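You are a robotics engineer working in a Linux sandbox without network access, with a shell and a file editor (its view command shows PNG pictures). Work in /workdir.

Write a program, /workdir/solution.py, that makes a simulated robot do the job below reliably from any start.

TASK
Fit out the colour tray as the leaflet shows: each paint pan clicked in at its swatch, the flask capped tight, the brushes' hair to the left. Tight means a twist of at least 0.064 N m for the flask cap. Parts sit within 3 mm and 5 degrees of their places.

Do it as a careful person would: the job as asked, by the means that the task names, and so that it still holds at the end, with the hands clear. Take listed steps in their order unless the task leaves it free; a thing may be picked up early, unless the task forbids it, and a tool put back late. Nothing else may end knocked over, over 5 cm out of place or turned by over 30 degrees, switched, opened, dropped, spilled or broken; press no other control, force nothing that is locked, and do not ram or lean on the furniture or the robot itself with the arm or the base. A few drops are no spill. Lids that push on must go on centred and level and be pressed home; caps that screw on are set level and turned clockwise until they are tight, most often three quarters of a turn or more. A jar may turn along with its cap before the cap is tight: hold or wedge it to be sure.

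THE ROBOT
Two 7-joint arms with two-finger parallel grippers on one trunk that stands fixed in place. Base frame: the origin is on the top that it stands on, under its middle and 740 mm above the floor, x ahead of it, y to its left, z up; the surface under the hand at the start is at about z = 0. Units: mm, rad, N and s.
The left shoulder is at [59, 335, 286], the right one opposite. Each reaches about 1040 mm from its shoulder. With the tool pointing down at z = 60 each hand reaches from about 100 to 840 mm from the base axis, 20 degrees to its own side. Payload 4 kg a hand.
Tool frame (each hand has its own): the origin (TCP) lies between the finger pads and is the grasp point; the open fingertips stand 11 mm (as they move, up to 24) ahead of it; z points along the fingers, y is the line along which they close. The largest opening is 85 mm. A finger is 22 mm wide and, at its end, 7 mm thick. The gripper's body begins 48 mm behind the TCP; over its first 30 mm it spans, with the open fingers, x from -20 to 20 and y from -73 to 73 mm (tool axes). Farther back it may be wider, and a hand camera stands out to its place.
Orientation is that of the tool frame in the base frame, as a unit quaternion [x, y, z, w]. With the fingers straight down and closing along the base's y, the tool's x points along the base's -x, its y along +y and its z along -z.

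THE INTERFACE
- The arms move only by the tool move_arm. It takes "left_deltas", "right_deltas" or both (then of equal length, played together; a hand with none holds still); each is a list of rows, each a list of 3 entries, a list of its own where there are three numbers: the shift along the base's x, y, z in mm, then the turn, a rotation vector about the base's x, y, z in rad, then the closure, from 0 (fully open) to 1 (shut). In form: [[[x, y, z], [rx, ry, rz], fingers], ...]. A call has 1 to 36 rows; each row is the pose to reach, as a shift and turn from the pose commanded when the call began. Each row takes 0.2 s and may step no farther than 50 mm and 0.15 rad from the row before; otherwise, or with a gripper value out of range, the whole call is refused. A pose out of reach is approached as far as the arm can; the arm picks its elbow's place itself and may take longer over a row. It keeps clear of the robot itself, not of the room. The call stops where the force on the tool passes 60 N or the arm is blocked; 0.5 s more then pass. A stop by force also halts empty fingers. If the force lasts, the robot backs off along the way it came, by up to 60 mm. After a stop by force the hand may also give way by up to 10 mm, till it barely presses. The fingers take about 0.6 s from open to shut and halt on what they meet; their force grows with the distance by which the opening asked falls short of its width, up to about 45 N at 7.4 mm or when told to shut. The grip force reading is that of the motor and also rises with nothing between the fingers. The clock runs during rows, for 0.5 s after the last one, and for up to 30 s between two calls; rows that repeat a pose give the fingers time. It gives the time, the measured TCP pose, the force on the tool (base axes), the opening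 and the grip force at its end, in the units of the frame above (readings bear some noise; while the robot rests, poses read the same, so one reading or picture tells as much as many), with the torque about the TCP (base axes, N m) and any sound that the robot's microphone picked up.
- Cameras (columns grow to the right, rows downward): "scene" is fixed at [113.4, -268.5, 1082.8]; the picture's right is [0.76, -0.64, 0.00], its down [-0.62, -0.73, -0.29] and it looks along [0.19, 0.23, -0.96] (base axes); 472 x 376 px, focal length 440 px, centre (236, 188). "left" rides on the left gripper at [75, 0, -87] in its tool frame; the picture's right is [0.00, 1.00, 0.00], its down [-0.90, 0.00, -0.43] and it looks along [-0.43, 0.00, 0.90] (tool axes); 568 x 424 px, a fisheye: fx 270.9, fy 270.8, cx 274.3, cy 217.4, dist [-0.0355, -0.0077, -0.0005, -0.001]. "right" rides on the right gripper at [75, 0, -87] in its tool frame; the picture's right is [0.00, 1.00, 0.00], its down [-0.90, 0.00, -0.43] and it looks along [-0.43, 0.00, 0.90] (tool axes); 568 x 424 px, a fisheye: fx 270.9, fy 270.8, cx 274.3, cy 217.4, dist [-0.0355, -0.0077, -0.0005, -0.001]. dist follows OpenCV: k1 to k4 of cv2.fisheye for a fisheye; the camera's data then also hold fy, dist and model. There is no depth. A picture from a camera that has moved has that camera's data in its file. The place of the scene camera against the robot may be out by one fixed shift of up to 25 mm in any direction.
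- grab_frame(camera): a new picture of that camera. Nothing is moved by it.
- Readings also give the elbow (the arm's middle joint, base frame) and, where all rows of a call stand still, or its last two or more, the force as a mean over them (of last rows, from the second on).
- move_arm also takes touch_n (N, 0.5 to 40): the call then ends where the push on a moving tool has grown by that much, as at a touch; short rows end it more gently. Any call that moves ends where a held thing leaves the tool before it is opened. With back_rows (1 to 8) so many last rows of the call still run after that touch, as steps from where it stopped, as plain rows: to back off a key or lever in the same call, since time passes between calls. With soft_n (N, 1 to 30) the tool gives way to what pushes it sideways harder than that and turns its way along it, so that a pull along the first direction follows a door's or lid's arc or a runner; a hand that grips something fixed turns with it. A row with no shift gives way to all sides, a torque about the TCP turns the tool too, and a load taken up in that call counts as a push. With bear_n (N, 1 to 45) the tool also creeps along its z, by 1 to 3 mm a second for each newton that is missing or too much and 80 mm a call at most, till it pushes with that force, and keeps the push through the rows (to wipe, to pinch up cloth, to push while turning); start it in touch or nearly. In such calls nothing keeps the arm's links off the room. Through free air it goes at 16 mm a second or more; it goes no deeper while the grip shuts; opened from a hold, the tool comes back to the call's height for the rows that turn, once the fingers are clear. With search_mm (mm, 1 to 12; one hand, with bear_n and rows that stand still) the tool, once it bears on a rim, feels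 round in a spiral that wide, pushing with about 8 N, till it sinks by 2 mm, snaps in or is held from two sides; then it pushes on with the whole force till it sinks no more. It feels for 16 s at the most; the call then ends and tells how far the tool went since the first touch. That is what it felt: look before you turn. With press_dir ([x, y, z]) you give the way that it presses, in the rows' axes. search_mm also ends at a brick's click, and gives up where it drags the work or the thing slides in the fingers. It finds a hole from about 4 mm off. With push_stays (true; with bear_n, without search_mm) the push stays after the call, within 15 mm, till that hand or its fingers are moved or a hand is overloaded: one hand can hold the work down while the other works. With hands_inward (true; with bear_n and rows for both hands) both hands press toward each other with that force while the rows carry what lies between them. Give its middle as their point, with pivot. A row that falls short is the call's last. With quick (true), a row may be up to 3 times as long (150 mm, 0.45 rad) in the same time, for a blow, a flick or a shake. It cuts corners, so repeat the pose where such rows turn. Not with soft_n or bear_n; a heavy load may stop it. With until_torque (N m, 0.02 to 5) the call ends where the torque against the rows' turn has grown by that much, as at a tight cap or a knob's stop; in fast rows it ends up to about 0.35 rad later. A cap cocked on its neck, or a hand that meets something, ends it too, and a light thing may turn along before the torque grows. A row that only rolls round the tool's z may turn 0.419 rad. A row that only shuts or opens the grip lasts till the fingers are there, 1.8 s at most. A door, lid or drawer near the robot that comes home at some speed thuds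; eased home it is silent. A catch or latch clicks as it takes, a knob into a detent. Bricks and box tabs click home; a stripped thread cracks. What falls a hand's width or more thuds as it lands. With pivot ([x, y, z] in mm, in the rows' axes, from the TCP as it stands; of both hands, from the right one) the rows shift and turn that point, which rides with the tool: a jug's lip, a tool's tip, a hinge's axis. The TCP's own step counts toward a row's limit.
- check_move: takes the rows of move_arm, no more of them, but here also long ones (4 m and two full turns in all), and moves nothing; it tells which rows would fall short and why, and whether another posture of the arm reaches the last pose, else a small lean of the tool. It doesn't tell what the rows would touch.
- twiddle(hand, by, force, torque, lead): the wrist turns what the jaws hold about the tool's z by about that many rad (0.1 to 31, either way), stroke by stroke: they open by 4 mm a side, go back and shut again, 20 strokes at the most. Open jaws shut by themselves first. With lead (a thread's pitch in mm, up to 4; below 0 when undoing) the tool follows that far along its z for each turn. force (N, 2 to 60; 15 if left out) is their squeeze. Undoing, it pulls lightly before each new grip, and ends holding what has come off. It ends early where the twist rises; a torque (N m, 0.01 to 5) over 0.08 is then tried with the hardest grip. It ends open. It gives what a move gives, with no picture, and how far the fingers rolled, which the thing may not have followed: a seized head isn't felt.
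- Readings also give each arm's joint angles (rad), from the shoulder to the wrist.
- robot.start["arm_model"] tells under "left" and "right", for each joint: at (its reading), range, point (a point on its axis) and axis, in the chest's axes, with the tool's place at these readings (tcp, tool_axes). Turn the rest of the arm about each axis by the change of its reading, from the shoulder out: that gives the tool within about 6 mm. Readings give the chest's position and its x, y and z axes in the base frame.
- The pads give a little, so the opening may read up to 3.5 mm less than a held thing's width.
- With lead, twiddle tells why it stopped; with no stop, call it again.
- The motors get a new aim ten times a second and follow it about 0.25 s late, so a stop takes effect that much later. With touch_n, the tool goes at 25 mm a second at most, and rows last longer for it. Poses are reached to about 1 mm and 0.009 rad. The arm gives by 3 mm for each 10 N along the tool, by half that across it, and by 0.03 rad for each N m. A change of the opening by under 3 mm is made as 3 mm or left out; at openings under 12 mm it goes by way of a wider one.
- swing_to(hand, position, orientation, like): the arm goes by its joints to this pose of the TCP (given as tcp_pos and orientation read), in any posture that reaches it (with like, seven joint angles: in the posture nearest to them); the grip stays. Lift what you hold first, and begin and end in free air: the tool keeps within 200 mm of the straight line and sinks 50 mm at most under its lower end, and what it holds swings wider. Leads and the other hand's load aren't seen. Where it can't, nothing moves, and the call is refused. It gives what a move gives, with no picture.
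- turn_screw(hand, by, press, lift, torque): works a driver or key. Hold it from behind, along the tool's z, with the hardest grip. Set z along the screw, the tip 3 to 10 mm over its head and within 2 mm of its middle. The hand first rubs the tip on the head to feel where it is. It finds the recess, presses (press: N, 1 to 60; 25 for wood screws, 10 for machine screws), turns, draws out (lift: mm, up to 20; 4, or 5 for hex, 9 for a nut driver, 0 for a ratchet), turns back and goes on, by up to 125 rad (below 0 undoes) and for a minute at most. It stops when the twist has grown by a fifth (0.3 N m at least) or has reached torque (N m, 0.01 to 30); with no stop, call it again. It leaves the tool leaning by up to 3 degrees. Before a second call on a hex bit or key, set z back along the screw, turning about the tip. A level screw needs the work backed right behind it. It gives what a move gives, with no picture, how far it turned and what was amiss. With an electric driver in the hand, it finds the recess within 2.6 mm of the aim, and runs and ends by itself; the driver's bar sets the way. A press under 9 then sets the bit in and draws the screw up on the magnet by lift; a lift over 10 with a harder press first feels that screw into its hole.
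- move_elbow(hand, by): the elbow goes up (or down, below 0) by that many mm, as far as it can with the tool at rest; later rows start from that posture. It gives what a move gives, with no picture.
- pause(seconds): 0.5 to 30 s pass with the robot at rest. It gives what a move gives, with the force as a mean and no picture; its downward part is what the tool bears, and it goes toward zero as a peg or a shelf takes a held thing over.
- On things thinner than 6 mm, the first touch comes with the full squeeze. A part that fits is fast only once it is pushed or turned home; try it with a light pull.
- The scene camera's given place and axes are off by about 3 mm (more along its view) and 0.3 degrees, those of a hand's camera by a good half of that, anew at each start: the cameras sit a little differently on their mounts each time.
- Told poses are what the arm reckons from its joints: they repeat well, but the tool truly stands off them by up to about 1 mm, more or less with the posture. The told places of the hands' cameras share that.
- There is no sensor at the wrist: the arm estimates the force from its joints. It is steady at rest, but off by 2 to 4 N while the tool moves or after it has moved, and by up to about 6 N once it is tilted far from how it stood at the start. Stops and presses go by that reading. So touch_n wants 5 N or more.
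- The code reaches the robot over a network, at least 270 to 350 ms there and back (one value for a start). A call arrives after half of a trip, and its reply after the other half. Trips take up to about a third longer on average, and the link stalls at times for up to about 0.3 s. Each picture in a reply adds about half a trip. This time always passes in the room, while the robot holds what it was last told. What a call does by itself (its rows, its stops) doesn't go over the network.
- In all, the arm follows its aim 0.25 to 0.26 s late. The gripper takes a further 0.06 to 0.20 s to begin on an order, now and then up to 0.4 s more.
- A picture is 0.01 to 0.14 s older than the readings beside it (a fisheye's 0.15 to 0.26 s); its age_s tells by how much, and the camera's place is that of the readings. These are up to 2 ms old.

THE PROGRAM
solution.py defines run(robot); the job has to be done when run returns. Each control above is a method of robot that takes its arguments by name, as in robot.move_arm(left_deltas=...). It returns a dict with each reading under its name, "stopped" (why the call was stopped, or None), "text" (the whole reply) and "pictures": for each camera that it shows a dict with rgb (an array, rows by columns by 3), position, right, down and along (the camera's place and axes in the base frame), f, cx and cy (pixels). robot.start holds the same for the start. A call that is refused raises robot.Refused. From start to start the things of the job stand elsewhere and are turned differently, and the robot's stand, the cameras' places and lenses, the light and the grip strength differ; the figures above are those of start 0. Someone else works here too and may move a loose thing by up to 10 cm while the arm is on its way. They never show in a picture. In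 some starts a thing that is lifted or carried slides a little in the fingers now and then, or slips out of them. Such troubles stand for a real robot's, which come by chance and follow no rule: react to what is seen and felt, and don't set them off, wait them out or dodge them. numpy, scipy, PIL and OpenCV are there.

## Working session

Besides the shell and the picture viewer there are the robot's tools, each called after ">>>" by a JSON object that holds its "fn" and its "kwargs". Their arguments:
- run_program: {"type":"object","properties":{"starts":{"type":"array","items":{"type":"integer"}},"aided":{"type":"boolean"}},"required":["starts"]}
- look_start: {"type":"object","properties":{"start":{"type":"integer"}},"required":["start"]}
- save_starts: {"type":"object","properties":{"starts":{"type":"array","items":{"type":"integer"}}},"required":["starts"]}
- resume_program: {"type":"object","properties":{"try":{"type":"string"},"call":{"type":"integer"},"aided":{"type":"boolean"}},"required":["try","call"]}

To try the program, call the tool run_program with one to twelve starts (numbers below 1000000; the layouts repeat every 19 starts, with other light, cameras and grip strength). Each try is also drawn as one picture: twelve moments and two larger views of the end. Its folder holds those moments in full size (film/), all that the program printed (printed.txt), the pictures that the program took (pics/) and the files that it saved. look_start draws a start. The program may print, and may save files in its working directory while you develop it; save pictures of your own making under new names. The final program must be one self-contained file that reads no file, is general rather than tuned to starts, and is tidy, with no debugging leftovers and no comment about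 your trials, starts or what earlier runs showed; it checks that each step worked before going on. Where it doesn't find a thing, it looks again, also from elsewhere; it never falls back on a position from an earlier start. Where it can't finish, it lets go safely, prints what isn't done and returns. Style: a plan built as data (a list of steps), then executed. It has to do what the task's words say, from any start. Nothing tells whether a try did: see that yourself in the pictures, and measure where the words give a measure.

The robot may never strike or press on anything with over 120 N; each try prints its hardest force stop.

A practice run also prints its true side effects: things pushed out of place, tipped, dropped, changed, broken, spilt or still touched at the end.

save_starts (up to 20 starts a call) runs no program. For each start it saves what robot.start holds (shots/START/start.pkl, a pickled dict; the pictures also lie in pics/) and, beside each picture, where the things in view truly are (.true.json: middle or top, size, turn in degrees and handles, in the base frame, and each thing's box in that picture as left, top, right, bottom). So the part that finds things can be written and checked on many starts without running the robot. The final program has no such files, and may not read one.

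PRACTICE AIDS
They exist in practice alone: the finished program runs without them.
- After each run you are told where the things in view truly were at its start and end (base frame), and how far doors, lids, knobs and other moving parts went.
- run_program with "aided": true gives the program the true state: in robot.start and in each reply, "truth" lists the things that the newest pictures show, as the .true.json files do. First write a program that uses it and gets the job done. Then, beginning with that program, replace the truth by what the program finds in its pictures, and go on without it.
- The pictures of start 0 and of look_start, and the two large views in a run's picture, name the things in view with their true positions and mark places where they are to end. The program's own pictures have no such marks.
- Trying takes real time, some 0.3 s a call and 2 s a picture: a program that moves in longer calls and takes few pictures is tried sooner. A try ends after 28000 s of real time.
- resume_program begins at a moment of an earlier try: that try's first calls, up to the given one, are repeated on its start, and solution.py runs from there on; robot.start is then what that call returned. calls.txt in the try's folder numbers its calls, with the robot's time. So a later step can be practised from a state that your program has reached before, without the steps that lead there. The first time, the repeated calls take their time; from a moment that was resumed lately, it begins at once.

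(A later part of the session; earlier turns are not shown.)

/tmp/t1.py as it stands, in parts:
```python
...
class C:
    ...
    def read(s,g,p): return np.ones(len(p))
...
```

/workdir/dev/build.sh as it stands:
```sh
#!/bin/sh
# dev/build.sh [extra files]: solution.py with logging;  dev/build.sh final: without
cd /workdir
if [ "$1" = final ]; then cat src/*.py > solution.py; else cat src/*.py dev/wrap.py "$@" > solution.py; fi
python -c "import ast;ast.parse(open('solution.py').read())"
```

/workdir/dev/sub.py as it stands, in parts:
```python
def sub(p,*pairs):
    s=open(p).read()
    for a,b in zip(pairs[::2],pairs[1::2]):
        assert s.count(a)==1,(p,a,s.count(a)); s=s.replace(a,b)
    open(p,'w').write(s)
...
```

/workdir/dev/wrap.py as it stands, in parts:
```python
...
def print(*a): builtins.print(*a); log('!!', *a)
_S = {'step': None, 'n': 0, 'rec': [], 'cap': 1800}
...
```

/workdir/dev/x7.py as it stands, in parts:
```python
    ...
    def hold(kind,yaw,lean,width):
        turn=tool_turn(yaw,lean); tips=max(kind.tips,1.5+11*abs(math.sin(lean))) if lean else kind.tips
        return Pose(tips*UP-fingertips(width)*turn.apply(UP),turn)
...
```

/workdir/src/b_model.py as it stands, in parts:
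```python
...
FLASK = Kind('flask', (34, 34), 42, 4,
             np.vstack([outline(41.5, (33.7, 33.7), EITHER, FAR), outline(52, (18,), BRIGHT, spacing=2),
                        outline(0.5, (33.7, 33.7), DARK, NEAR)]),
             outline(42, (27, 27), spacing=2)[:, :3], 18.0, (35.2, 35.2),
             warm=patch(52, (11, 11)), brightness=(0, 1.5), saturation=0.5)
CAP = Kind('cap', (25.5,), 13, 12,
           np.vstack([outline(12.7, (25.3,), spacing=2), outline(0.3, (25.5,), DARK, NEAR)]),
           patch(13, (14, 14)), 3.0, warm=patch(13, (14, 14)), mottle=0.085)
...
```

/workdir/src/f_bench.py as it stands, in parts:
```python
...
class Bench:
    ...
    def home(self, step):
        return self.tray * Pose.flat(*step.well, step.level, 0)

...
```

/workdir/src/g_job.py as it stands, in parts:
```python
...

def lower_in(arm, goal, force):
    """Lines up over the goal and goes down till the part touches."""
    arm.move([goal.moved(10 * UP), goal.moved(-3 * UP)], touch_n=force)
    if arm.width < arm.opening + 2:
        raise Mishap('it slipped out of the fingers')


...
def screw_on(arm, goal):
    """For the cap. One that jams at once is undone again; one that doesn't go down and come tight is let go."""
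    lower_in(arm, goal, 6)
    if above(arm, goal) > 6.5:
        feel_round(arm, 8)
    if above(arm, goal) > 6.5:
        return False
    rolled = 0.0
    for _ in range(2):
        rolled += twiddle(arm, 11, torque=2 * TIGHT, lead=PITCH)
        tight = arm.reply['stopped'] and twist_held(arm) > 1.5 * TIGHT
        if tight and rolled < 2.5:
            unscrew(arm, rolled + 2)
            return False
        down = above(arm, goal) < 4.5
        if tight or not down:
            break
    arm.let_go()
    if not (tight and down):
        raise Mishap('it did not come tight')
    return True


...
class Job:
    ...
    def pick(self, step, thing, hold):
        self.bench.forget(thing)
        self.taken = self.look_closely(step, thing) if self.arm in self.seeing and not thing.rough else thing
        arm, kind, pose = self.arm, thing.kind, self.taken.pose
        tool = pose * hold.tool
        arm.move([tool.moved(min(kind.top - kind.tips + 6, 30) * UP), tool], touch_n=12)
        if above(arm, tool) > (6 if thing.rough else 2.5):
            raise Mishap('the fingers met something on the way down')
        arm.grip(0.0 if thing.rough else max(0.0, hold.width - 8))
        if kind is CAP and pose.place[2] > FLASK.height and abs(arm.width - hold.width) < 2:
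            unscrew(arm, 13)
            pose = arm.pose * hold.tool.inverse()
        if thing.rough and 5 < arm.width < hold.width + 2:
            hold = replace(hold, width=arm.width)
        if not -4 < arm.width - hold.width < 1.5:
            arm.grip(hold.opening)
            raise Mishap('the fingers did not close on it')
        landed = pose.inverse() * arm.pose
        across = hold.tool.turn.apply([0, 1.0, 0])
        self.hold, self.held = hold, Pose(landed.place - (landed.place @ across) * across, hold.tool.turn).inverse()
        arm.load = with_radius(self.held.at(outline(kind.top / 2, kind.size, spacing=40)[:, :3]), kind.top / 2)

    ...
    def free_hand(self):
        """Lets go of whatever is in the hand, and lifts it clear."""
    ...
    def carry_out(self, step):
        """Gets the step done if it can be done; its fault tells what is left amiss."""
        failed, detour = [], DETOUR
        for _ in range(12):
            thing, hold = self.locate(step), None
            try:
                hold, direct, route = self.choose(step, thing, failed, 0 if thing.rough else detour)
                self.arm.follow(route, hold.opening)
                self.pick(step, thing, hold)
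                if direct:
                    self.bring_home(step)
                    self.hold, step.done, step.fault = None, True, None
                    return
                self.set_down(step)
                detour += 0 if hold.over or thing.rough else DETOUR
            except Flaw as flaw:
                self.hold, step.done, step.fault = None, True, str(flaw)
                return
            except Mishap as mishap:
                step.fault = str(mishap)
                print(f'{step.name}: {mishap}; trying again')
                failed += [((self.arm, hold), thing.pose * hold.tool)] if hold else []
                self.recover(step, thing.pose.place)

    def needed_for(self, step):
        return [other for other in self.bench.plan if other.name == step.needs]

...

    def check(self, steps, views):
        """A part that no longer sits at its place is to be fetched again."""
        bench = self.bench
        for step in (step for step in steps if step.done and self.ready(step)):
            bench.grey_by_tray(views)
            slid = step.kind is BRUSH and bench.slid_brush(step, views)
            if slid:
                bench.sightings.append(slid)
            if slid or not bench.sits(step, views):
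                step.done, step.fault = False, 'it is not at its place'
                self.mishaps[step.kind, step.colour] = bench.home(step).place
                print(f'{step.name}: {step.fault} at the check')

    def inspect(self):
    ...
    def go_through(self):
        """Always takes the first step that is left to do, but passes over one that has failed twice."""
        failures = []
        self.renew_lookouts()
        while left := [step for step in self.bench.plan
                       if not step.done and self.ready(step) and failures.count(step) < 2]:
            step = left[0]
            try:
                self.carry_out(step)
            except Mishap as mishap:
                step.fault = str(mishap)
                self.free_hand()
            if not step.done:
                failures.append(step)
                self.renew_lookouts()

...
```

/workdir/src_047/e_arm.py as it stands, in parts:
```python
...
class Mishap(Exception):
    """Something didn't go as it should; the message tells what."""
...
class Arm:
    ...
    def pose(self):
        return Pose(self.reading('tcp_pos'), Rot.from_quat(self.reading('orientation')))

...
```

```bash
cd /workdir && d=runs/052_start4012; awk '/== flask cap/{f=1} f' $d/log.txt | grep -v -E "pic |tray |move_elbow|w 8[45]" | sed 's/ q \[.*//' | cut -c1-260 | head -60
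```

```text
== flask cap cpu 23
   take [ 153.2 -242.     0. ] 0.0 (25.5,) q1.23 12 left w 25.5 lean -16 staged
#79 136.1 l 24  [ 187.1 -167.6  109.7] [-176.1  -12.9] w 38.9 F [ 0.8 -2.2 -0.3] Mz -0.18  
#80 137.4 l 2  [ 170.8 -195.2  109.7] [-159.9  -14.1] w 38.9 F [ 1.8  0.5 -0.2] Mz 0.01  
#81 139.9 l 8  [ 157.9 -237.4   60.3] [-134.9  -16. ] w 38.9 F [ 0.2 -2.4  0. ] Mz 0.04  
   sight ('[ 151.7 -243.7    0. ] 0.0', 'share 1.00', array([40., 38., 23.]))
#83 142.7 l 2 {'touch_n': 12} [ 156.6 -238.9   26.6] [-134.9  -16. ] w 38.9 F [-0.4 -1.6  1.7] Mz -0.12  
#84 144.5 l 1  [ 156.6 -238.7   26.6] [-134.9  -16. ] w 26.1 F [-0.4 -1.7  1.8] Mz -0.12  
#86 148.8 l 8  [ 184.7 -175.    47.4] [-135.1  -16. ] w 26.1 F [-0.7 -3.2  2.2] Mz -0.37  
#87 150.9 l 1 {'touch_n': 6} [ 185.1 -175.3   26.7] [-135.1  -16. ] w 26.1 F [-1.2 -0.1  2.2] Mz -0.08 stopped in row 1 (left hand): touch 
#88 152.8 l 2  [ 184.9 -175.7   62.2] [-135.1  -16. ] w 37.0 F [-1.  -1.1  0.5] Mz -0.11  
   take [ 180. -180.    0.] 0.0 (25.5,) q1.05 2 left w 25.5 lean 0 direct
#90 155.7 l 3  [ 183.9 -178.4  110.3] [-135.2   -8.1] w 39.6 F [-0.8 -1.9  2.6] Mz -0.15  
#91 157.6 l 5  [ 180.2 -179.9   59.1] [-134.8    0.2] w 39.6 F [ 0.4 -3.8  1.3] Mz -0.09  
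   sight ('[ 180.2 -180.4    0. ] 0.0', 'share 0.98', array([41., 37., 14.]))
#93 160.4 l 2 {'touch_n': 12} [ 180.6 -180.1   25.8] [-135.1   -0.2] w 39.6 F [-0.3 -1.9  1.4] Mz 0.05  
#94 162.4 l 1  [ 180.3 -180.3   25.9] [-135.1   -0.2] w 25.7 F [-0.4 -1.9  1.4] Mz 0.04  
#96 166.8 l 15  [408.1 -64.9  97.2] [-87.7   0.1] w 25.7 F [-0.1 -2.3  3.1] Mz -0.02  
!! mode 0
#98 169.2 l 2 {'touch_n': 6} [407.8 -65.8  85.3] [-87.7   0.1] w 25.7 F [-1.5 -2.9  3. ] Mz 0.12 stopped in row 2 (left hand): touch 
#99 179.5 l twiddle0 {'hand': 'left', 'by': 4, 'force': 25, 'torque': 0.128, 'lead': 2.5} [407.6 -66.   83.8] [43.1  0. ] w 38.9 F [ 0.1 -2.   2. ] Mz -0.23  ['fingers rolled: 3.997', 'strokes: 2']
#100 181.1 l 2  [407.7 -65.1 119. ] [43.1 -0.1] w 50.2 F [ 2.9 -1.1  0.4] Mz -0.2  
!! flask cap: it did not come tight; trying again
#101 182.1 l 1  [407.4 -65.3 118.5] [43.1  0. ] w 50.2 F [ 2.8 -1.5 -0.1] Mz -0.22  
   things yellow  295,318 q91/8; orange  198,339 q92/7; red pan 383,250 q92/5; pink pa 262,224 q85/11; purple  494,340 q85/2; blue pa 110,129 q96/11; teal pa 183,257 q95/11; green p 455,285 q86/3; buff pa 198,148 q95/12; umber p 487,221 q91/5; grey pa 323,191 
   take [408.  -65.3  57. ] -87.7 (25.5,) q0.91 4 left w 25.5 lean 0 direct
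#120 206.2 l 3  [407.7 -64.7 110.5] [-267.7   -0.3] w 38.0 F [-0.6 -1.9  1.2] Mz -0.14  
   sight ('[407.9 -64.   57. ] -87.7', 'share 0.62', array([40., 38., 11.]))
#122 208.7 l 2 {'touch_n': 12} [408.  -63.8  83.2] [-267.7    0.1] w 38.0 F [ 0.7 -1.4  3.1] Mz -0.15  
#123 210.5 l 1  [408.1 -64.   83.6] [-267.7    0.1] w 25.7 F [ 0.9 -1.2  2.9] Mz -0.14  
#124 221.5 l twiddle0 {'hand': 'left', 'by': -13, 'force': 25, 'lead': -2.5} [408.  -66.4  89.8] [-27.8  -0.2] w 25.7 F [-0.6 -1.3  0.7] Mz -0.19 it has come off its thread and is still held ['fingers rolled: -4.189', 'strokes: 2']
#125 222.6 l 1  [408.  -66.3  89.8] [-27.8  -0.2] w 25.7 F [-0.6 -1.4  0.7] Mz -0.19  
#127 228.9 l 24  [408.  -65.3 105.3] [-209.    -0.1] w 25.7 F [-0.5 -1.5  2.6] Mz 0.1  
#128 234.3 l 22  [407.  -64.8  97.5] [2.2 0. ] w 25.1 F [ 1.1 -1.5  2.3] Mz 0.17  
#130 236.7 l 2 {'touch_n': 6} [406.1 -65.9  88.9] [2.2 0. ] w 25.1 F [-1.4 -1.5  3.7] Mz 0.11 stopped in row 2 (left hand): touch 
#131 294.4 l twiddle0 {'hand': 'left', 'by': 11, 'force': 25, 'torque': 0.128, 'lead': 2.5} [408.1 -65.1  89.2] [-268.5   -0.2] w 38.9 F [ 0.9 -1.6  3.9] Mz -0.33  ['fingers rolled: 10.996', 'strokes: 5']
#132 296.1 l 2  [407.4 -65.2 124.7] [-268.5   -0.2] w 49.5 F [ 1.4 -2.4  0.4] Mz -0.22  
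!! flask cap: it did not come tight; trying again
#133 297.3 l 1  [407.4 -64.9 124.4] [-268.5   -0.2] w 49.5 F [ 0.9 -2.5  0.8] Mz -0.21  
   things yellow  295,318 q91/8; orange  198,339 q92/7; red pan 383,250 q93/7; pink pa 262,224 q85/12; purple  494,340 q85/2; blue pa 110,129 q97/13; teal pa 183,257 q95/11; green p 455,285 q86/3; buff pa 198,148 q95/12; umber p 487,221 q91/6; grey pa 323,191 
   fallen 5 views at [408.  -65.3  57. ] None
   take [408.3 -64.8  57. ] -87.7 (25.5,) q0.90 4 left w 25.5 lean 0 direct
#152 327.9 l 12  [408.5 -65.5 111. ] [2.6 0. ] w 38.9 F [ 1.4 -2.8  2.4] Mz -0.11  
   sight ('[410.3 -65.2  57. ] -87.7', 'share 0.84', array([18., 17., 11.]))
#154 330.6 l 2 {'touch_n': 12} [409.6 -65.2  83. ] [2.1 0.2] w 38.3 F [-1.1 -0.3  0.3] Mz -0.13  
#155 332.3 l 1  [409.5 -65.3  83.2] [ 2.1 -0.2] w 26.1 F [ 0.3 -1.9  3.4] Mz -0.15  
#156 380.8 l twiddle0 {'hand': 'left', 'by': -13, 'force': 25, 'lead': -2.5} [408.1 -65.   85.7] [-174.7   -0.1] w 38.9 F [ 1.4 -1.8  0.3] Mz -0.17 it turns too hard, or the strokes slip, at about 0.51 N m ['fingers rolled: -5.672', 'strokes: 6']
#157 382.8 l 1  [407.3 -65.4  85.7] [-174.7   -0.1] w 26.1 F [ 1.2 -2.   0.8] Mz -0.13  
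#159 387.4 l 16  [408.  -64.   97.2] [-87.7   0.2] w 26.1 F [ 1.7 -2.8  1.1] Mz -0.1  
#161 389.8 l 2 {'touch_n': 6} [408.3 -66.5  85.9] [-87.2  -0.2] w 26.1 F [ 0.4 -1.   0.8] Mz -0.06 stopped in row 2 (left hand): touch 
#162 434.2 l twiddle0 {'hand': 'left', 'by': 11, 'force': 25, 'torque': 0.128, 'lead': 2.5} [408.2 -65.4  83.9] [-217.9    0.5] w 38.9 F [ 0.2 -1.6  1.9] Mz -0.13 the twist at the wrist rose to the torque asked for ['fingers rolled: 9.268', 'strokes: 5']
#163 436.2 l 1  [407.9 -65.5  83.9] [-217.9    0.5] w 26.1 F [-0.5 -2.3  1.3] Mz -0.14  
#164 437.5 l 2  [407.7 -65.7  83.9] [-223.1    0.5] w 26.1 F [ 0.6 -1.3  2.7] Mz 0.25  
#165 438.8 l 1  [407.7 -65.7  83.8] [-223.5    0.5] w 38.9 F [ 0.6 -1.6  2.1] Mz -0.06  
   twist 0.310
#166 440.2 l 2  [407.4 -65.6 118.9] [-223.5    0.6] w 50.2 F [-0.1 -1.8  0.3] Mz -0.08  
   seat True above 1.3
== inspect cpu 46
!! Not done: yellow pan (not begun)
!! Not done: orange pan (not begun)
```

```bash
cd /workdir && cat > /tmp/e3.py <<'EOF'
exec(open('dev/sub.py').read())
J='src/g_job.py'
sub(J,'''def lower_in(arm, goal, force):''','''class Loose(Mishap):
    """The part that another goes on may have come out of its well."""


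def lower_in(arm, goal, force):''',
'''        raise Mishap('it did not come tight')''','''        raise Loose('it did not come tight')''',
'''        if kind is CAP and pose.place[2] > FLASK.height and abs(arm.width - hold.width) < 2:
''','''        on_flask = step.kind is CAP and pose.place[2] > FLASK.height - 5
        if on_flask and not hold.lean and abs(arm.width - CAP.size[0]) < 2:
''',
'''            except Mishap as mishap:
                step.fault = str(mishap)
                print(f'{step.name}: {mishap}; trying again')
''','''            except Loose as loose:
                for other in (*self.needed_for(step), step):
                    self.reopen(other, str(loose) if other is step else f'it did not hold still for the {step.name}')
                return self.free_hand()
            except Mishap as mishap:
                step.fault = str(mishap)
                print(f'{step.name}: {mishap}; trying again')
''',
'''    def check(self, steps, views):
        """A part that no longer sits at its place is to be fetched again."""
''','''    def reopen(self, step, fault):
        """The step is to be done anew, beginning with a search at its place."""
        step.done, step.fault = False, fault
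        self.mishaps[step.kind, step.colour] = self.bench.home(step).place
        print(f'{step.name}: {fault}; doing it again')

    def check(self, steps, views):
        """A part that no longer sits at its place is to be fetched again."""
''',
'''                step.done, step.fault = False, 'it is not at its place'
                self.mishaps[step.kind, step.colour] = bench.home(step).place
                print(f'{step.name}: {step.fault} at the check')
''','''                self.reopen(step, 'it is not at its place')
''',
'''has failed twice."""''','''has failed three times."""''','''failures.count(step) < 2]''','''failures.count(step) < 3]''')
sub('dev/h_cap.py',"raise Mishap('it did not come tight')","raise Loose('it did not come tight')","failures.count(step) < 2]","failures.count(step) < 3]")
open('dev/h_cap.py','a').write('''
_S['cap'] = 560
Job.inspect = lambda self: None
''')
EOF
python /tmp/e3.py && dev/build.sh dev/h_cap.py
```

```text
(no output)
```

>>> {"fn": "run_program", "kwargs": {"starts": [4018,4010,4013]}}

```text
start 4018: the program ran to its end; ended at 411 s after 173 calls; force stops 0; side effects: none; picture: runs/053_start4018/film.png
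truly, at the start (base frame, mm): colour tray middle [340.0, -95.0, 17.0], turned 90.0 degrees; square water flask middle [270.0, -363.0, 26.0], turned -39.0 degrees; brass dipper cup middle [380.0, -337.0, 14.0], turned -96.0 degrees; brass dipper cup middle [458.0, -430.0, 14.0], turned -49.0 degrees; putty eraser middle [176.0, -128.0, 8.0], turned 68.0 degrees; china mixing tile middle [194.0, -477.0, 8.0], turned 159.0 degrees; red pocket brush middle [515.0, -105.0, 16.0], turned -93.0 degrees; blue pocket brush middle [478.0, -103.0, 16.0], turned -93.0 degrees; yellow paint pan middle [492.0, 132.0, 6.0], turned -58.0 degrees; orange paint pan middle [42.0, 99.0, 6.0], turned -46.0 degrees; red paint pan middle [506.0, 68.0, 6.0], turned -69.0 degrees; pink paint pan middle [323.0, 205.0, 6.0], turned -118.0 degrees; purple paint pan middle [465.0, 247.0, 6.0], turned 152.0 degrees; blue paint pan middle [99.0, 34.0, 6.0], turned -26.0 degrees; teal paint pan middle [363.0, 163.0, 6.0], turned 85.0 degrees; green paint pan middle [548.0, 164.0, 6.0], turned -74.0 degrees
truly, at the end (base frame, mm): colour tray middle [337.0, -95.0, 17.0], turned 90.0 degrees; square water flask middle [277.0, -33.0, 40.0], turned -2.0 degrees; brass dipper cup middle [380.0, -337.0, 14.0], turned -96.0 degrees; brass dipper cup middle [458.0, -430.0, 14.0], turned -49.0 degrees; putty eraser middle [176.0, -128.0, 8.0], turned 68.0 degrees; china mixing tile middle [194.0, -477.0, 8.0], turned 159.0 degrees; red pocket brush middle [515.0, -105.0, 16.0], turned -93.0 degrees; blue pocket brush middle [478.0, -103.0, 16.0], turned -93.0 degrees; yellow paint pan middle [492.0, 132.0, 6.0], turned -58.0 degrees; orange paint pan middle [42.0, 99.0, 6.0], turned -46.0 degrees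; red paint pan middle [506.0, 68.0, 6.0], turned -69.0 degrees; pink paint pan middle [323.0, 205.0, 6.0], turned -118.0 degrees; purple paint pan middle [465.0, 247.0, 6.0], turned 152.0 degrees; blue paint pan middle [99.0, 34.0, 6.0], turned -26.0 degrees; teal paint pan middle [363.0, 163.0, 6.0], turned 85.0 degrees; green paint pan middle [548.0, 164.0, 6.0], turned -74.0 degrees
mode 2
flask: it did not hold still for the flask cap; doing it again
flask cap: it did not come tight; doing it again
Not done: yellow pan (not begun)
Not done: orange pan (not begun)
Not done: red pan (not begun)
Not done: pink pan (not begun)
Not done: purple pan (not begun)
Not done: blue pan (not begun)
Not done: teal pan (not begun)
Not done: green pan (not begun)
Not done: buff pan (not begun)
Not done: umber pan (not begun)
Not done: grey pan (not begun)
Not done: black pan (not begun)
Not done: eraser (not begun)
Not done: mixing tile (not begun)
Not done: back cup (not begun)
Not done: front cup (not begun)
Not done: red brush (not begun)
Not done: blue brush (not begun)

start 4010: the program ran to its end; ended at 398 s after 167 calls; force stops 0; side effects: none; picture: runs/053_start4010/film.png
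truly, at the start (base frame, mm): colour tray middle [338.0, 20.0, 17.0], turned -90.0 degrees; square water flask middle [158.0, -53.0, 26.0], turned 171.0 degrees; brass dipper cup middle [218.0, -209.0, 14.0], turned -76.0 degrees; brass dipper cup middle [482.0, -149.0, 14.0], turned 74.0 degrees; putty eraser middle [379.0, -199.0, 8.0], turned -62.0 degrees; china mixing tile middle [488.0, -239.0, 8.0], turned -91.0 degrees; red pocket brush middle [508.0, 7.0, 16.0], turned -90.0 degrees; blue pocket brush middle [471.0, 7.0, 16.0], turned -90.0 degrees; yellow paint pan middle [490.0, 141.0, 6.0], turned -99.0 degrees; orange paint pan middle [22.0, 256.0, 6.0], turned 12.0 degrees; red paint pan middle [502.0, 209.0, 6.0], turned -68.0 degrees; pink paint pan middle [273.0, 270.0, 6.0], turned -95.0 degrees; purple paint pan middle [412.0, 416.0, 6.0], turned 54.0 degrees; blue paint pan middle [135.0, 170.0, 6.0], turned -124.0 degrees; teal paint pan middle [384.0, 265.0, 6.0], turned 11.0 degrees; green paint pan middle [493.0, 300.0, 6.0], turned -116.0 degrees
truly, at the end (base frame, mm): colour tray middle [338.0, 20.0, 17.0], turned -90.0 degrees; square water flask middle [398.0, -42.0, 40.0], turned 178.0 degrees; brass dipper cup middle [218.0, -209.0, 14.0], turned -76.0 degrees; brass dipper cup middle [482.0, -149.0, 14.0], turned 74.0 degrees; putty eraser middle [379.0, -199.0, 8.0], turned -62.0 degrees; china mixing tile middle [488.0, -239.0, 8.0], turned -91.0 degrees; red pocket brush middle [508.0, 7.0, 16.0], turned -90.0 degrees; blue pocket brush middle [471.0, 7.0, 16.0], turned -90.0 degrees; yellow paint pan middle [490.0, 141.0, 6.0], turned -99.0 degrees; orange paint pan middle [22.0, 256.0, 6.0], turned 12.0 degrees; red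 paint pan middle [502.0, 209.0, 6.0], turned -68.0 degrees; pink paint pan middle [273.0, 270.0, 6.0], turned -95.0 degrees; purple paint pan middle [412.0, 416.0, 6.0], turned 54.0 degrees; blue paint pan middle [135.0, 170.0, 6.0], turned -124.0 degrees; teal paint pan middle [384.0, 265.0, 6.0], turned 11.0 degrees; green paint pan middle [493.0, 300.0, 6.0], turned -116.0 degrees
mode 1
flask: it did not hold still for the flask cap; doing it again
flask cap: it did not come tight; doing it again
Not done: yellow pan (not begun)
Not done: orange pan (not begun)
Not done: red pan (not begun)
Not done: pink pan (not begun)
Not done: purple pan (not begun)
Not done: blue pan (not begun)
Not done: teal pan (not begun)
Not done: green pan (not begun)
Not done: buff pan (not begun)
Not done: umber pan (not begun)
Not done: grey pan (not begun)
Not done: black pan (not begun)
Not done: eraser (not begun)
Not done: mixing tile (not begun)
Not done: back cup (not begun)
Not done: front cup (not begun)
Not done: red brush (not begun)
Not done: blue brush (not begun)

start 4013: the program ran to its end; ended at 591 s after 303 calls; force stops 1, the hardest at 64 N; side effects: none; picture: runs/053_start4013/film.png
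truly, at the start (base frame, mm): colour tray middle [346.0, -140.0, 17.0], turned -91.0 degrees; square water flask middle [325.0, -355.0, 26.0], turned -96.0 degrees; brass dipper cup middle [490.0, -262.0, 14.0], turned -28.0 degrees; brass dipper cup middle [372.0, -415.0, 14.0], turned 60.0 degrees; putty eraser middle [126.0, -210.0, 8.0], turned 89.0 degrees; china mixing tile middle [455.0, -402.0, 8.0], turned 76.0 degrees; red pocket brush middle [519.0, -130.0, 16.0], turned -90.0 degrees; blue pocket brush middle [482.0, -130.0, 16.0], turned -90.0 degrees; yellow paint pan middle [259.0, 50.0, 6.0], turned -95.0 degrees; orange paint pan middle [107.0, 89.0, 6.0], turned -27.0 degrees; red paint pan middle [514.0, 77.0, 6.0], turned -71.0 degrees; pink paint pan middle [373.0, 137.0, 6.0], turned -111.0 degrees; purple paint pan middle [486.0, 176.0, 6.0], turned -47.0 degrees; blue paint pan middle [190.0, -23.0, 6.0], turned -90.0 degrees; teal paint pan middle [327.0, 185.0, 6.0], turned 110.0 degrees; green paint pan middle [436.0, 109.0, 6.0], turned -99.0 degrees
truly, at the end (base frame, mm): colour tray middle [345.0, -140.0, 17.0], turned -91.0 degrees; square water flask middle [404.0, -204.0, 40.0], turned -1.0 degrees; brass dipper cup middle [490.0, -262.0, 14.0], turned -28.0 degrees; brass dipper cup middle [372.0, -415.0, 14.0], turned 60.0 degrees; putty eraser middle [126.0, -210.0, 8.0], turned 89.0 degrees; china mixing tile middle [455.0, -402.0, 8.0], turned 76.0 degrees; red pocket brush middle [519.0, -130.0, 16.0], turned -90.0 degrees; blue pocket brush middle [482.0, -130.0, 16.0], turned -90.0 degrees; yellow paint pan middle [259.0, 50.0, 6.0], turned -95.0 degrees; red paint pan middle [514.0, 77.0, 6.0], turned -71.0 degrees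; pink paint pan middle [373.0, 137.0, 6.0], turned -111.0 degrees; purple paint pan middle [486.0, 176.0, 6.0], turned -47.0 degrees; blue paint pan middle [190.0, -23.0, 6.0], turned -90.0 degrees; teal paint pan middle [327.0, 185.0, 6.0], turned 110.0 degrees; green paint pan middle [436.0, 109.0, 6.0], turned -99.0 degrees; beige paint pan middle [325.0, 73.0, 6.0], turned 78.0 degrees
mode 2
flask: it did not hold still for the flask cap; doing it again
flask cap: it did not come tight; doing it again
flask: it is not where it was seen; trying again
time cap
```

```bash
cd /workdir; for n in 4018 4010 4013; do echo $n; awk '/mode/{f=1} f' runs/053_start$n/log.txt | grep -E "==|take|twid|twist|seat|sight|fallen|stopped.*limit" | sed 's/ q \[.*//' | cut -c1-230; done
```

```text
4018
#73 145.8 l twiddle0 {'hand': 'left', 'by': 6, 'force': 25, 'torque': 0.128, 'lead': 2.5} [281.1 -30.6  83.1] [-74.2   0. ] w 38.8 F [-1.7 -1.1  0.2] Mz -0.03  ['fingers rolled: 6.004', 'strokes: 3']
== flask cpu 24
   fallen 5 views at [280.9 -31.9  14. ] ('[281.8 -31.   21. ] 52.5', (34, 34), 42, '0.63', 'tilt 0')
   take [281.8 -31.   21. ] 52.5 (40, 40) q0.86R 4 left w 40 lean 0 staged
   fallen 5 views at [180. -40.   0.] ('[180.9 -40.8   3. ] 30.0', (34, 34), 42, '0.68', 'tilt 0')
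   take [180.4 -39.6   0. ] 29.3 (34, 34) q1.06 5 left w 34 lean 0 direct
   sight ('[182.3 -39.5   0. ] 30.1', 'share 0.65', array([20., 36., -6.]))
   seat True above -0.1
== flask cap cpu 42
   take [276.6 -32.6  57. ] 90.4 (25.5,) q1.06 5 left w 25.5 lean 0 direct
   sight ('[276.2 -31.9  57. ] 90.4', 'share 0.60', array([40., 38., -5.]))
#158 317.2 l twiddle0 {'hand': 'left', 'by': -13, 'force': 25, 'lead': -2.5} [276.5 -32.5  91.8] [-29.8   0. ] w 25.6 F [-0.7  0.1 -1.3] Mz 0.01 it has come off its thread and is still held ['fingers rolled: -7.33', 'strokes: 3']
#166 399.9 l twiddle0 {'hand': 'left', 'by': 11, 'force': 25, 'torque': 0.128, 'lead': 2.5} [276.4 -32.2  83.6] [84.2 -0.5] w 38.8 F [-0.1 -0.7  0.2] Mz 0.03 the twist at the wrist rose to the torque asked for ['fingers rolled: 9.
   twist 0.240
   seat True above 1.1
4010
#71 163.1 l twiddle0 {'hand': 'left', 'by': 11, 'force': 25, 'torque': 0.128, 'lead': 2.5} [397.7 -41.6  83.2] [-222.1    0. ] w 39.3 F [ 0.5  0.7 -3. ] Mz -0.13 the twist at the wrist rose to the torque asked for ['fingers rolled
== flask cpu 23
   fallen 5 views at [397.9 -41.2  14. ] ('[402.2 -36.9  16. ] 52.5', (34, 34), 42, '0.58', 'tilt 0')
   take [402.2 -36.9  16. ] 52.5 (40, 40) q0.82R 4 left w 40 lean 0 staged
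   fallen 5 views at [180. -40.   0.] ('[180.9 -39.1   3. ] 30.0', (34, 34), 42, '0.66', 'tilt 0')
   take [180.4 -39.4   0. ] 29.3 (34, 34) q0.98 5 left w 34 lean 0 direct
   sight ('[180.6 -39.4   0. ] 29.6', 'share 0.67', array([ 17.,  30., -11.]))
   seat True above -0.4
== flask cap cpu 42
   take [398.1 -40.8  57. ] -90.0 (25.5,) q1.03 5 left w 25.5 lean 0 direct
   sight ('[397.5 -40.5  57. ] -90.0', 'share 0.67', array([15., 14., 25.]))
#154 334.6 l twiddle0 {'hand': 'left', 'by': -13, 'force': 25, 'lead': -2.5} [398.2 -41.4  93.6] [-50.3  -0.3] w 25.6 F [ 0.4  1.5 -1.6] Mz 0.08 it has come off its thread and is still held ['fingers rolled: -11.694', 'strokes: 4'
#160 386.2 l twiddle0 {'hand': 'left', 'by': 11, 'force': 25, 'torque': 0.128, 'lead': 2.5} [398.  -41.4  85.4] [-221.7   -0.2] w 39.3 F [ 0.9 -0.6 -0.4] Mz -0.05 the twist at the wrist rose to the torque asked for ['fingers rolle
   twist 0.350
   seat True above 2.9
4013
#71 142.4 r twiddle0 {'hand': 'right', 'by': 6, 'force': 25, 'torque': 0.128, 'lead': 2.5} [ 404.5 -202.3   83.4] [-254.7    0.2] w 38.8 F [ 0.3 -0.2  0. ] Mz 0.12  ['fingers rolled: 6.004', 'strokes: 3']
== flask cpu 27
   fallen 5 views at [ 404.5 -202.4   14. ] ('[ 403.7 -203.2   21. ] 52.5', (34, 34), 42, '0.63', 'tilt 0')
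   take [ 403.7 -203.2   21. ] 52.5 (40, 40) q0.87R 4 right w 40 lean 0 staged
   fallen 5 views at [ 540. -440.    0.] None
   fallen 5 views at [ 404.5 -202.4   14. ] None
   fallen 5 views at [ 574.5 -202.4   14. ] None
   fallen 5 views at [489.5 -55.2  14. ] None
   take [ 538.9 -440.5    0. ] 28.9 (34, 34) q0.59 7 right w 34 lean 0 direct
   sight None
   fallen 5 views at [ 538.9 -440.5    0. ] None
   fallen 5 views at [ 538.9 -440.5    0. ] None
#211 350.8 r 4  [ 621.  -483.   160.3] [-153.1    4.9] w 84.9 F [-2.4 -1.2 -0.8] Mz 0.07 stopped in row 2 (right hand): the force on the tool passed its limit at 64 N (the readings are from after the stop) ['stops so far: 1, the h
   fallen 5 views at [ 708.9 -440.5    0. ] None
   fallen 5 views at [ 453.9 -293.3    0. ] None
   fallen 5 views at [ 368.9 -440.5    0. ] None
   take [ 538.8 -436.5    0. ] 29.8 (34, 34) q0.53 8 right w 34 lean 0 direct
   sight None
   seat True above -0.3
== flask cap cpu 131
   take [ 402.7 -203.3   57. ] -91.3 (25.5,) q1.05 5 right w 25.5 lean 0 direct
   sight ('[ 403.1 -203.4   57. ] -91.3', 'share 0.51', array([40., 38.,  4.]))
#295 525.2 r twiddle0 {'hand': 'right', 'by': -13, 'force': 25, 'lead': -2.5} [ 404.  -203.3   91.4] [58.9 -0.3] w 26.0 F [ 0.3 -1.7  0.5] Mz 0.03 it has come off its thread and is still held ['stops so far: 2, the hardest at 64 N
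```

```bash
cd /workdir && dev/build.sh final && awk 'length>120' solution.py | wc -l; python -m pyflakes solution.py 2>&1 | head; grep -n -i -E "start [0-9]|trial|debug|log\(" solution.py | head; for d in runs/04[6-9]* runs/05[0-3]*; do echo $d $(stat -c %y $d/printed.txt | cut -c12-19) $(wc -l < $d/calls.txt) $(stat -c %y $d/pics/000_left.png | cut -c12-19); done
```

```text
0
python3.13: No module named pyflakes
389:    level = np.log(image.min(2) + 30)
497:    return chroma * unit(hue * DEG) + 0.5 * math.log(np.clip(brightness, 0.42, 1.65)) * UP
runs/046_start2047 03:28:47 166 00:00:00
runs/046_start3013 03:29:26 158 00:00:00
runs/047_start4000 03:32:01 353 00:00:00
runs/047_start4001 03:40:14 396 00:00:00
runs/047_start4002 03:31:33 408 00:00:00
runs/047_start4003 04:00:45 734 00:00:00
runs/047_start4004 03:32:02 314 00:00:00
runs/047_start4005 03:38:26 375 00:00:00
runs/047_start4006 03:38:35 424 00:00:00
runs/047_start4007 03:31:34 330 00:00:00
runs/047_start4008 03:33:34 353 00:00:00
runs/047_start4009 03:43:06 373 00:00:00
runs/048_start4001 04:16:07 359 00:00:00
runs/048_start4003 04:17:19 370 00:00:00
runs/048_start4005 04:10:29 409 00:00:00
runs/049_start4005 04:29:58 124
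runs/050_start4005 04:39:22 317
runs/051_start4010 04:49:32 386 00:00:00
runs/051_start4011 04:56:43 481 00:00:00
runs/051_start4012 04:41:38 358 00:00:00
runs/051_start4013 04:53:05 389 00:00:00
runs/051_start4014 05:15:03 785 00:00:00
runs/051_start4015 04:50:53 366 00:00:00
runs/051_start4016 04:50:56 408 00:00:00
runs/051_start4017 04:51:58 397 00:00:00
runs/051_start4018 05:03:39 636 00:00:00
runs/051_start4024 04:55:08 487 00:00:00
runs/051_start4043 04:46:19 347 00:00:00
runs/051_start4062 04:53:49 402 00:00:00
runs/052_start4010 05:50:34 574 00:00:00
runs/052_start4011 05:29:30 137 00:00:00
runs/052_start4012 05:34:37 209 00:00:00
runs/052_start4013 05:51:22 623 00:00:00
runs/052_start4017 05:38:17 277 00:00:00
runs/052_start4018 05:49:35 572 00:00:00
runs/053_start4010 06:03:05 167 00:00:00
runs/053_start4013 06:08:40 303 00:00:00
runs/053_start4018 06:03:28 173 00:00:00
stat: cannot statx 'runs/049_start4005/pics/000_left.png': No such file or directory
stat: cannot statx 'runs/050_start4005/pics/000_left.png': No such file or directory
```

```bash
cd /workdir && cp solution.py final_054.py
```

```text
(no output)
```

>>> {"fn": "run_program", "kwargs": {"starts": [5000]}}

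```text
start 5000: the program ran to its end; ended at 682 s after 357 calls; force stops 0; side effects: none; picture: runs/054_start5000/film.png
truly, at the start (base frame, mm): colour tray middle [345.0, -6.0, 17.0], turned -88.0 degrees; square water flask middle [153.0, -156.0, 26.0], turned -47.0 degrees; brass dipper cup middle [221.0, -234.0, 14.0], turned 10.0 degrees; brass dipper cup middle [286.0, -332.0, 14.0], turned -87.0 degrees; putty eraser middle [373.0, -293.0, 8.0], turned 10.0 degrees; china mixing tile middle [473.0, -245.0, 8.0], turned 165.0 degrees; red pocket brush middle [519.0, 20.0, 16.0], turned -90.0 degrees; blue pocket brush middle [482.0, 20.0, 16.0], turned -90.0 degrees; yellow paint pan middle [295.0, 318.0, 6.0], turned -99.0 degrees; orange paint pan middle [198.0, 339.0, 6.0], turned 58.0 degrees; red paint pan middle [383.0, 250.0, 6.0], turned -89.0 degrees; pink paint pan middle [263.0, 223.0, 6.0], turned -78.0 degrees; purple paint pan middle [495.0, 340.0, 6.0], turned 29.0 degrees; blue paint pan middle [111.0, 128.0, 6.0], turned -112.0 degrees; teal paint pan middle [183.0, 257.0, 6.0], turned 162.0 degrees; green paint pan middle [456.0, 285.0, 6.0], turned -171.0 degrees
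truly, at the end (base frame, mm): colour tray middle [344.0, -12.0, 17.0], turned -87.0 degrees; square water flask middle [407.0, -71.0, 40.0], turned 1.0 degrees; brass dipper cup middle [352.0, -134.0, 29.0], turned 36.0 degrees; brass dipper cup middle [410.0, -132.0, 28.0], turned -17.0 degrees; putty eraser middle [349.0, -74.0, 22.0], turned 94.0 degrees; china mixing tile middle [289.0, -109.0, 22.0], turned -87.0 degrees; red pocket brush middle [292.0, 40.0, 29.0], turned -87.0 degrees; blue pocket brush middle [263.0, 38.0, 29.0], turned -87.0 degrees; yellow paint pan middle [393.0, 122.0, 20.0], turned -88.0 degrees; orange paint pan middle [394.0, 93.0, 20.0], turned 93.0 degrees; red paint pan middle [396.0, 64.0, 20.0], turned -87.0 degrees; pink paint pan middle [397.0, 35.0, 20.0], turned -88.0 degrees; purple paint pan middle [398.0, 6.0, 20.0], turned -88.0 degrees; blue paint pan middle [400.0, -23.0, 20.0], turned -88.0 degrees; teal paint pan middle [339.0, 120.0, 20.0], turned 92.0 degrees; green paint pan middle [341.0, 91.0, 20.0], turned 93.0 degrees
```

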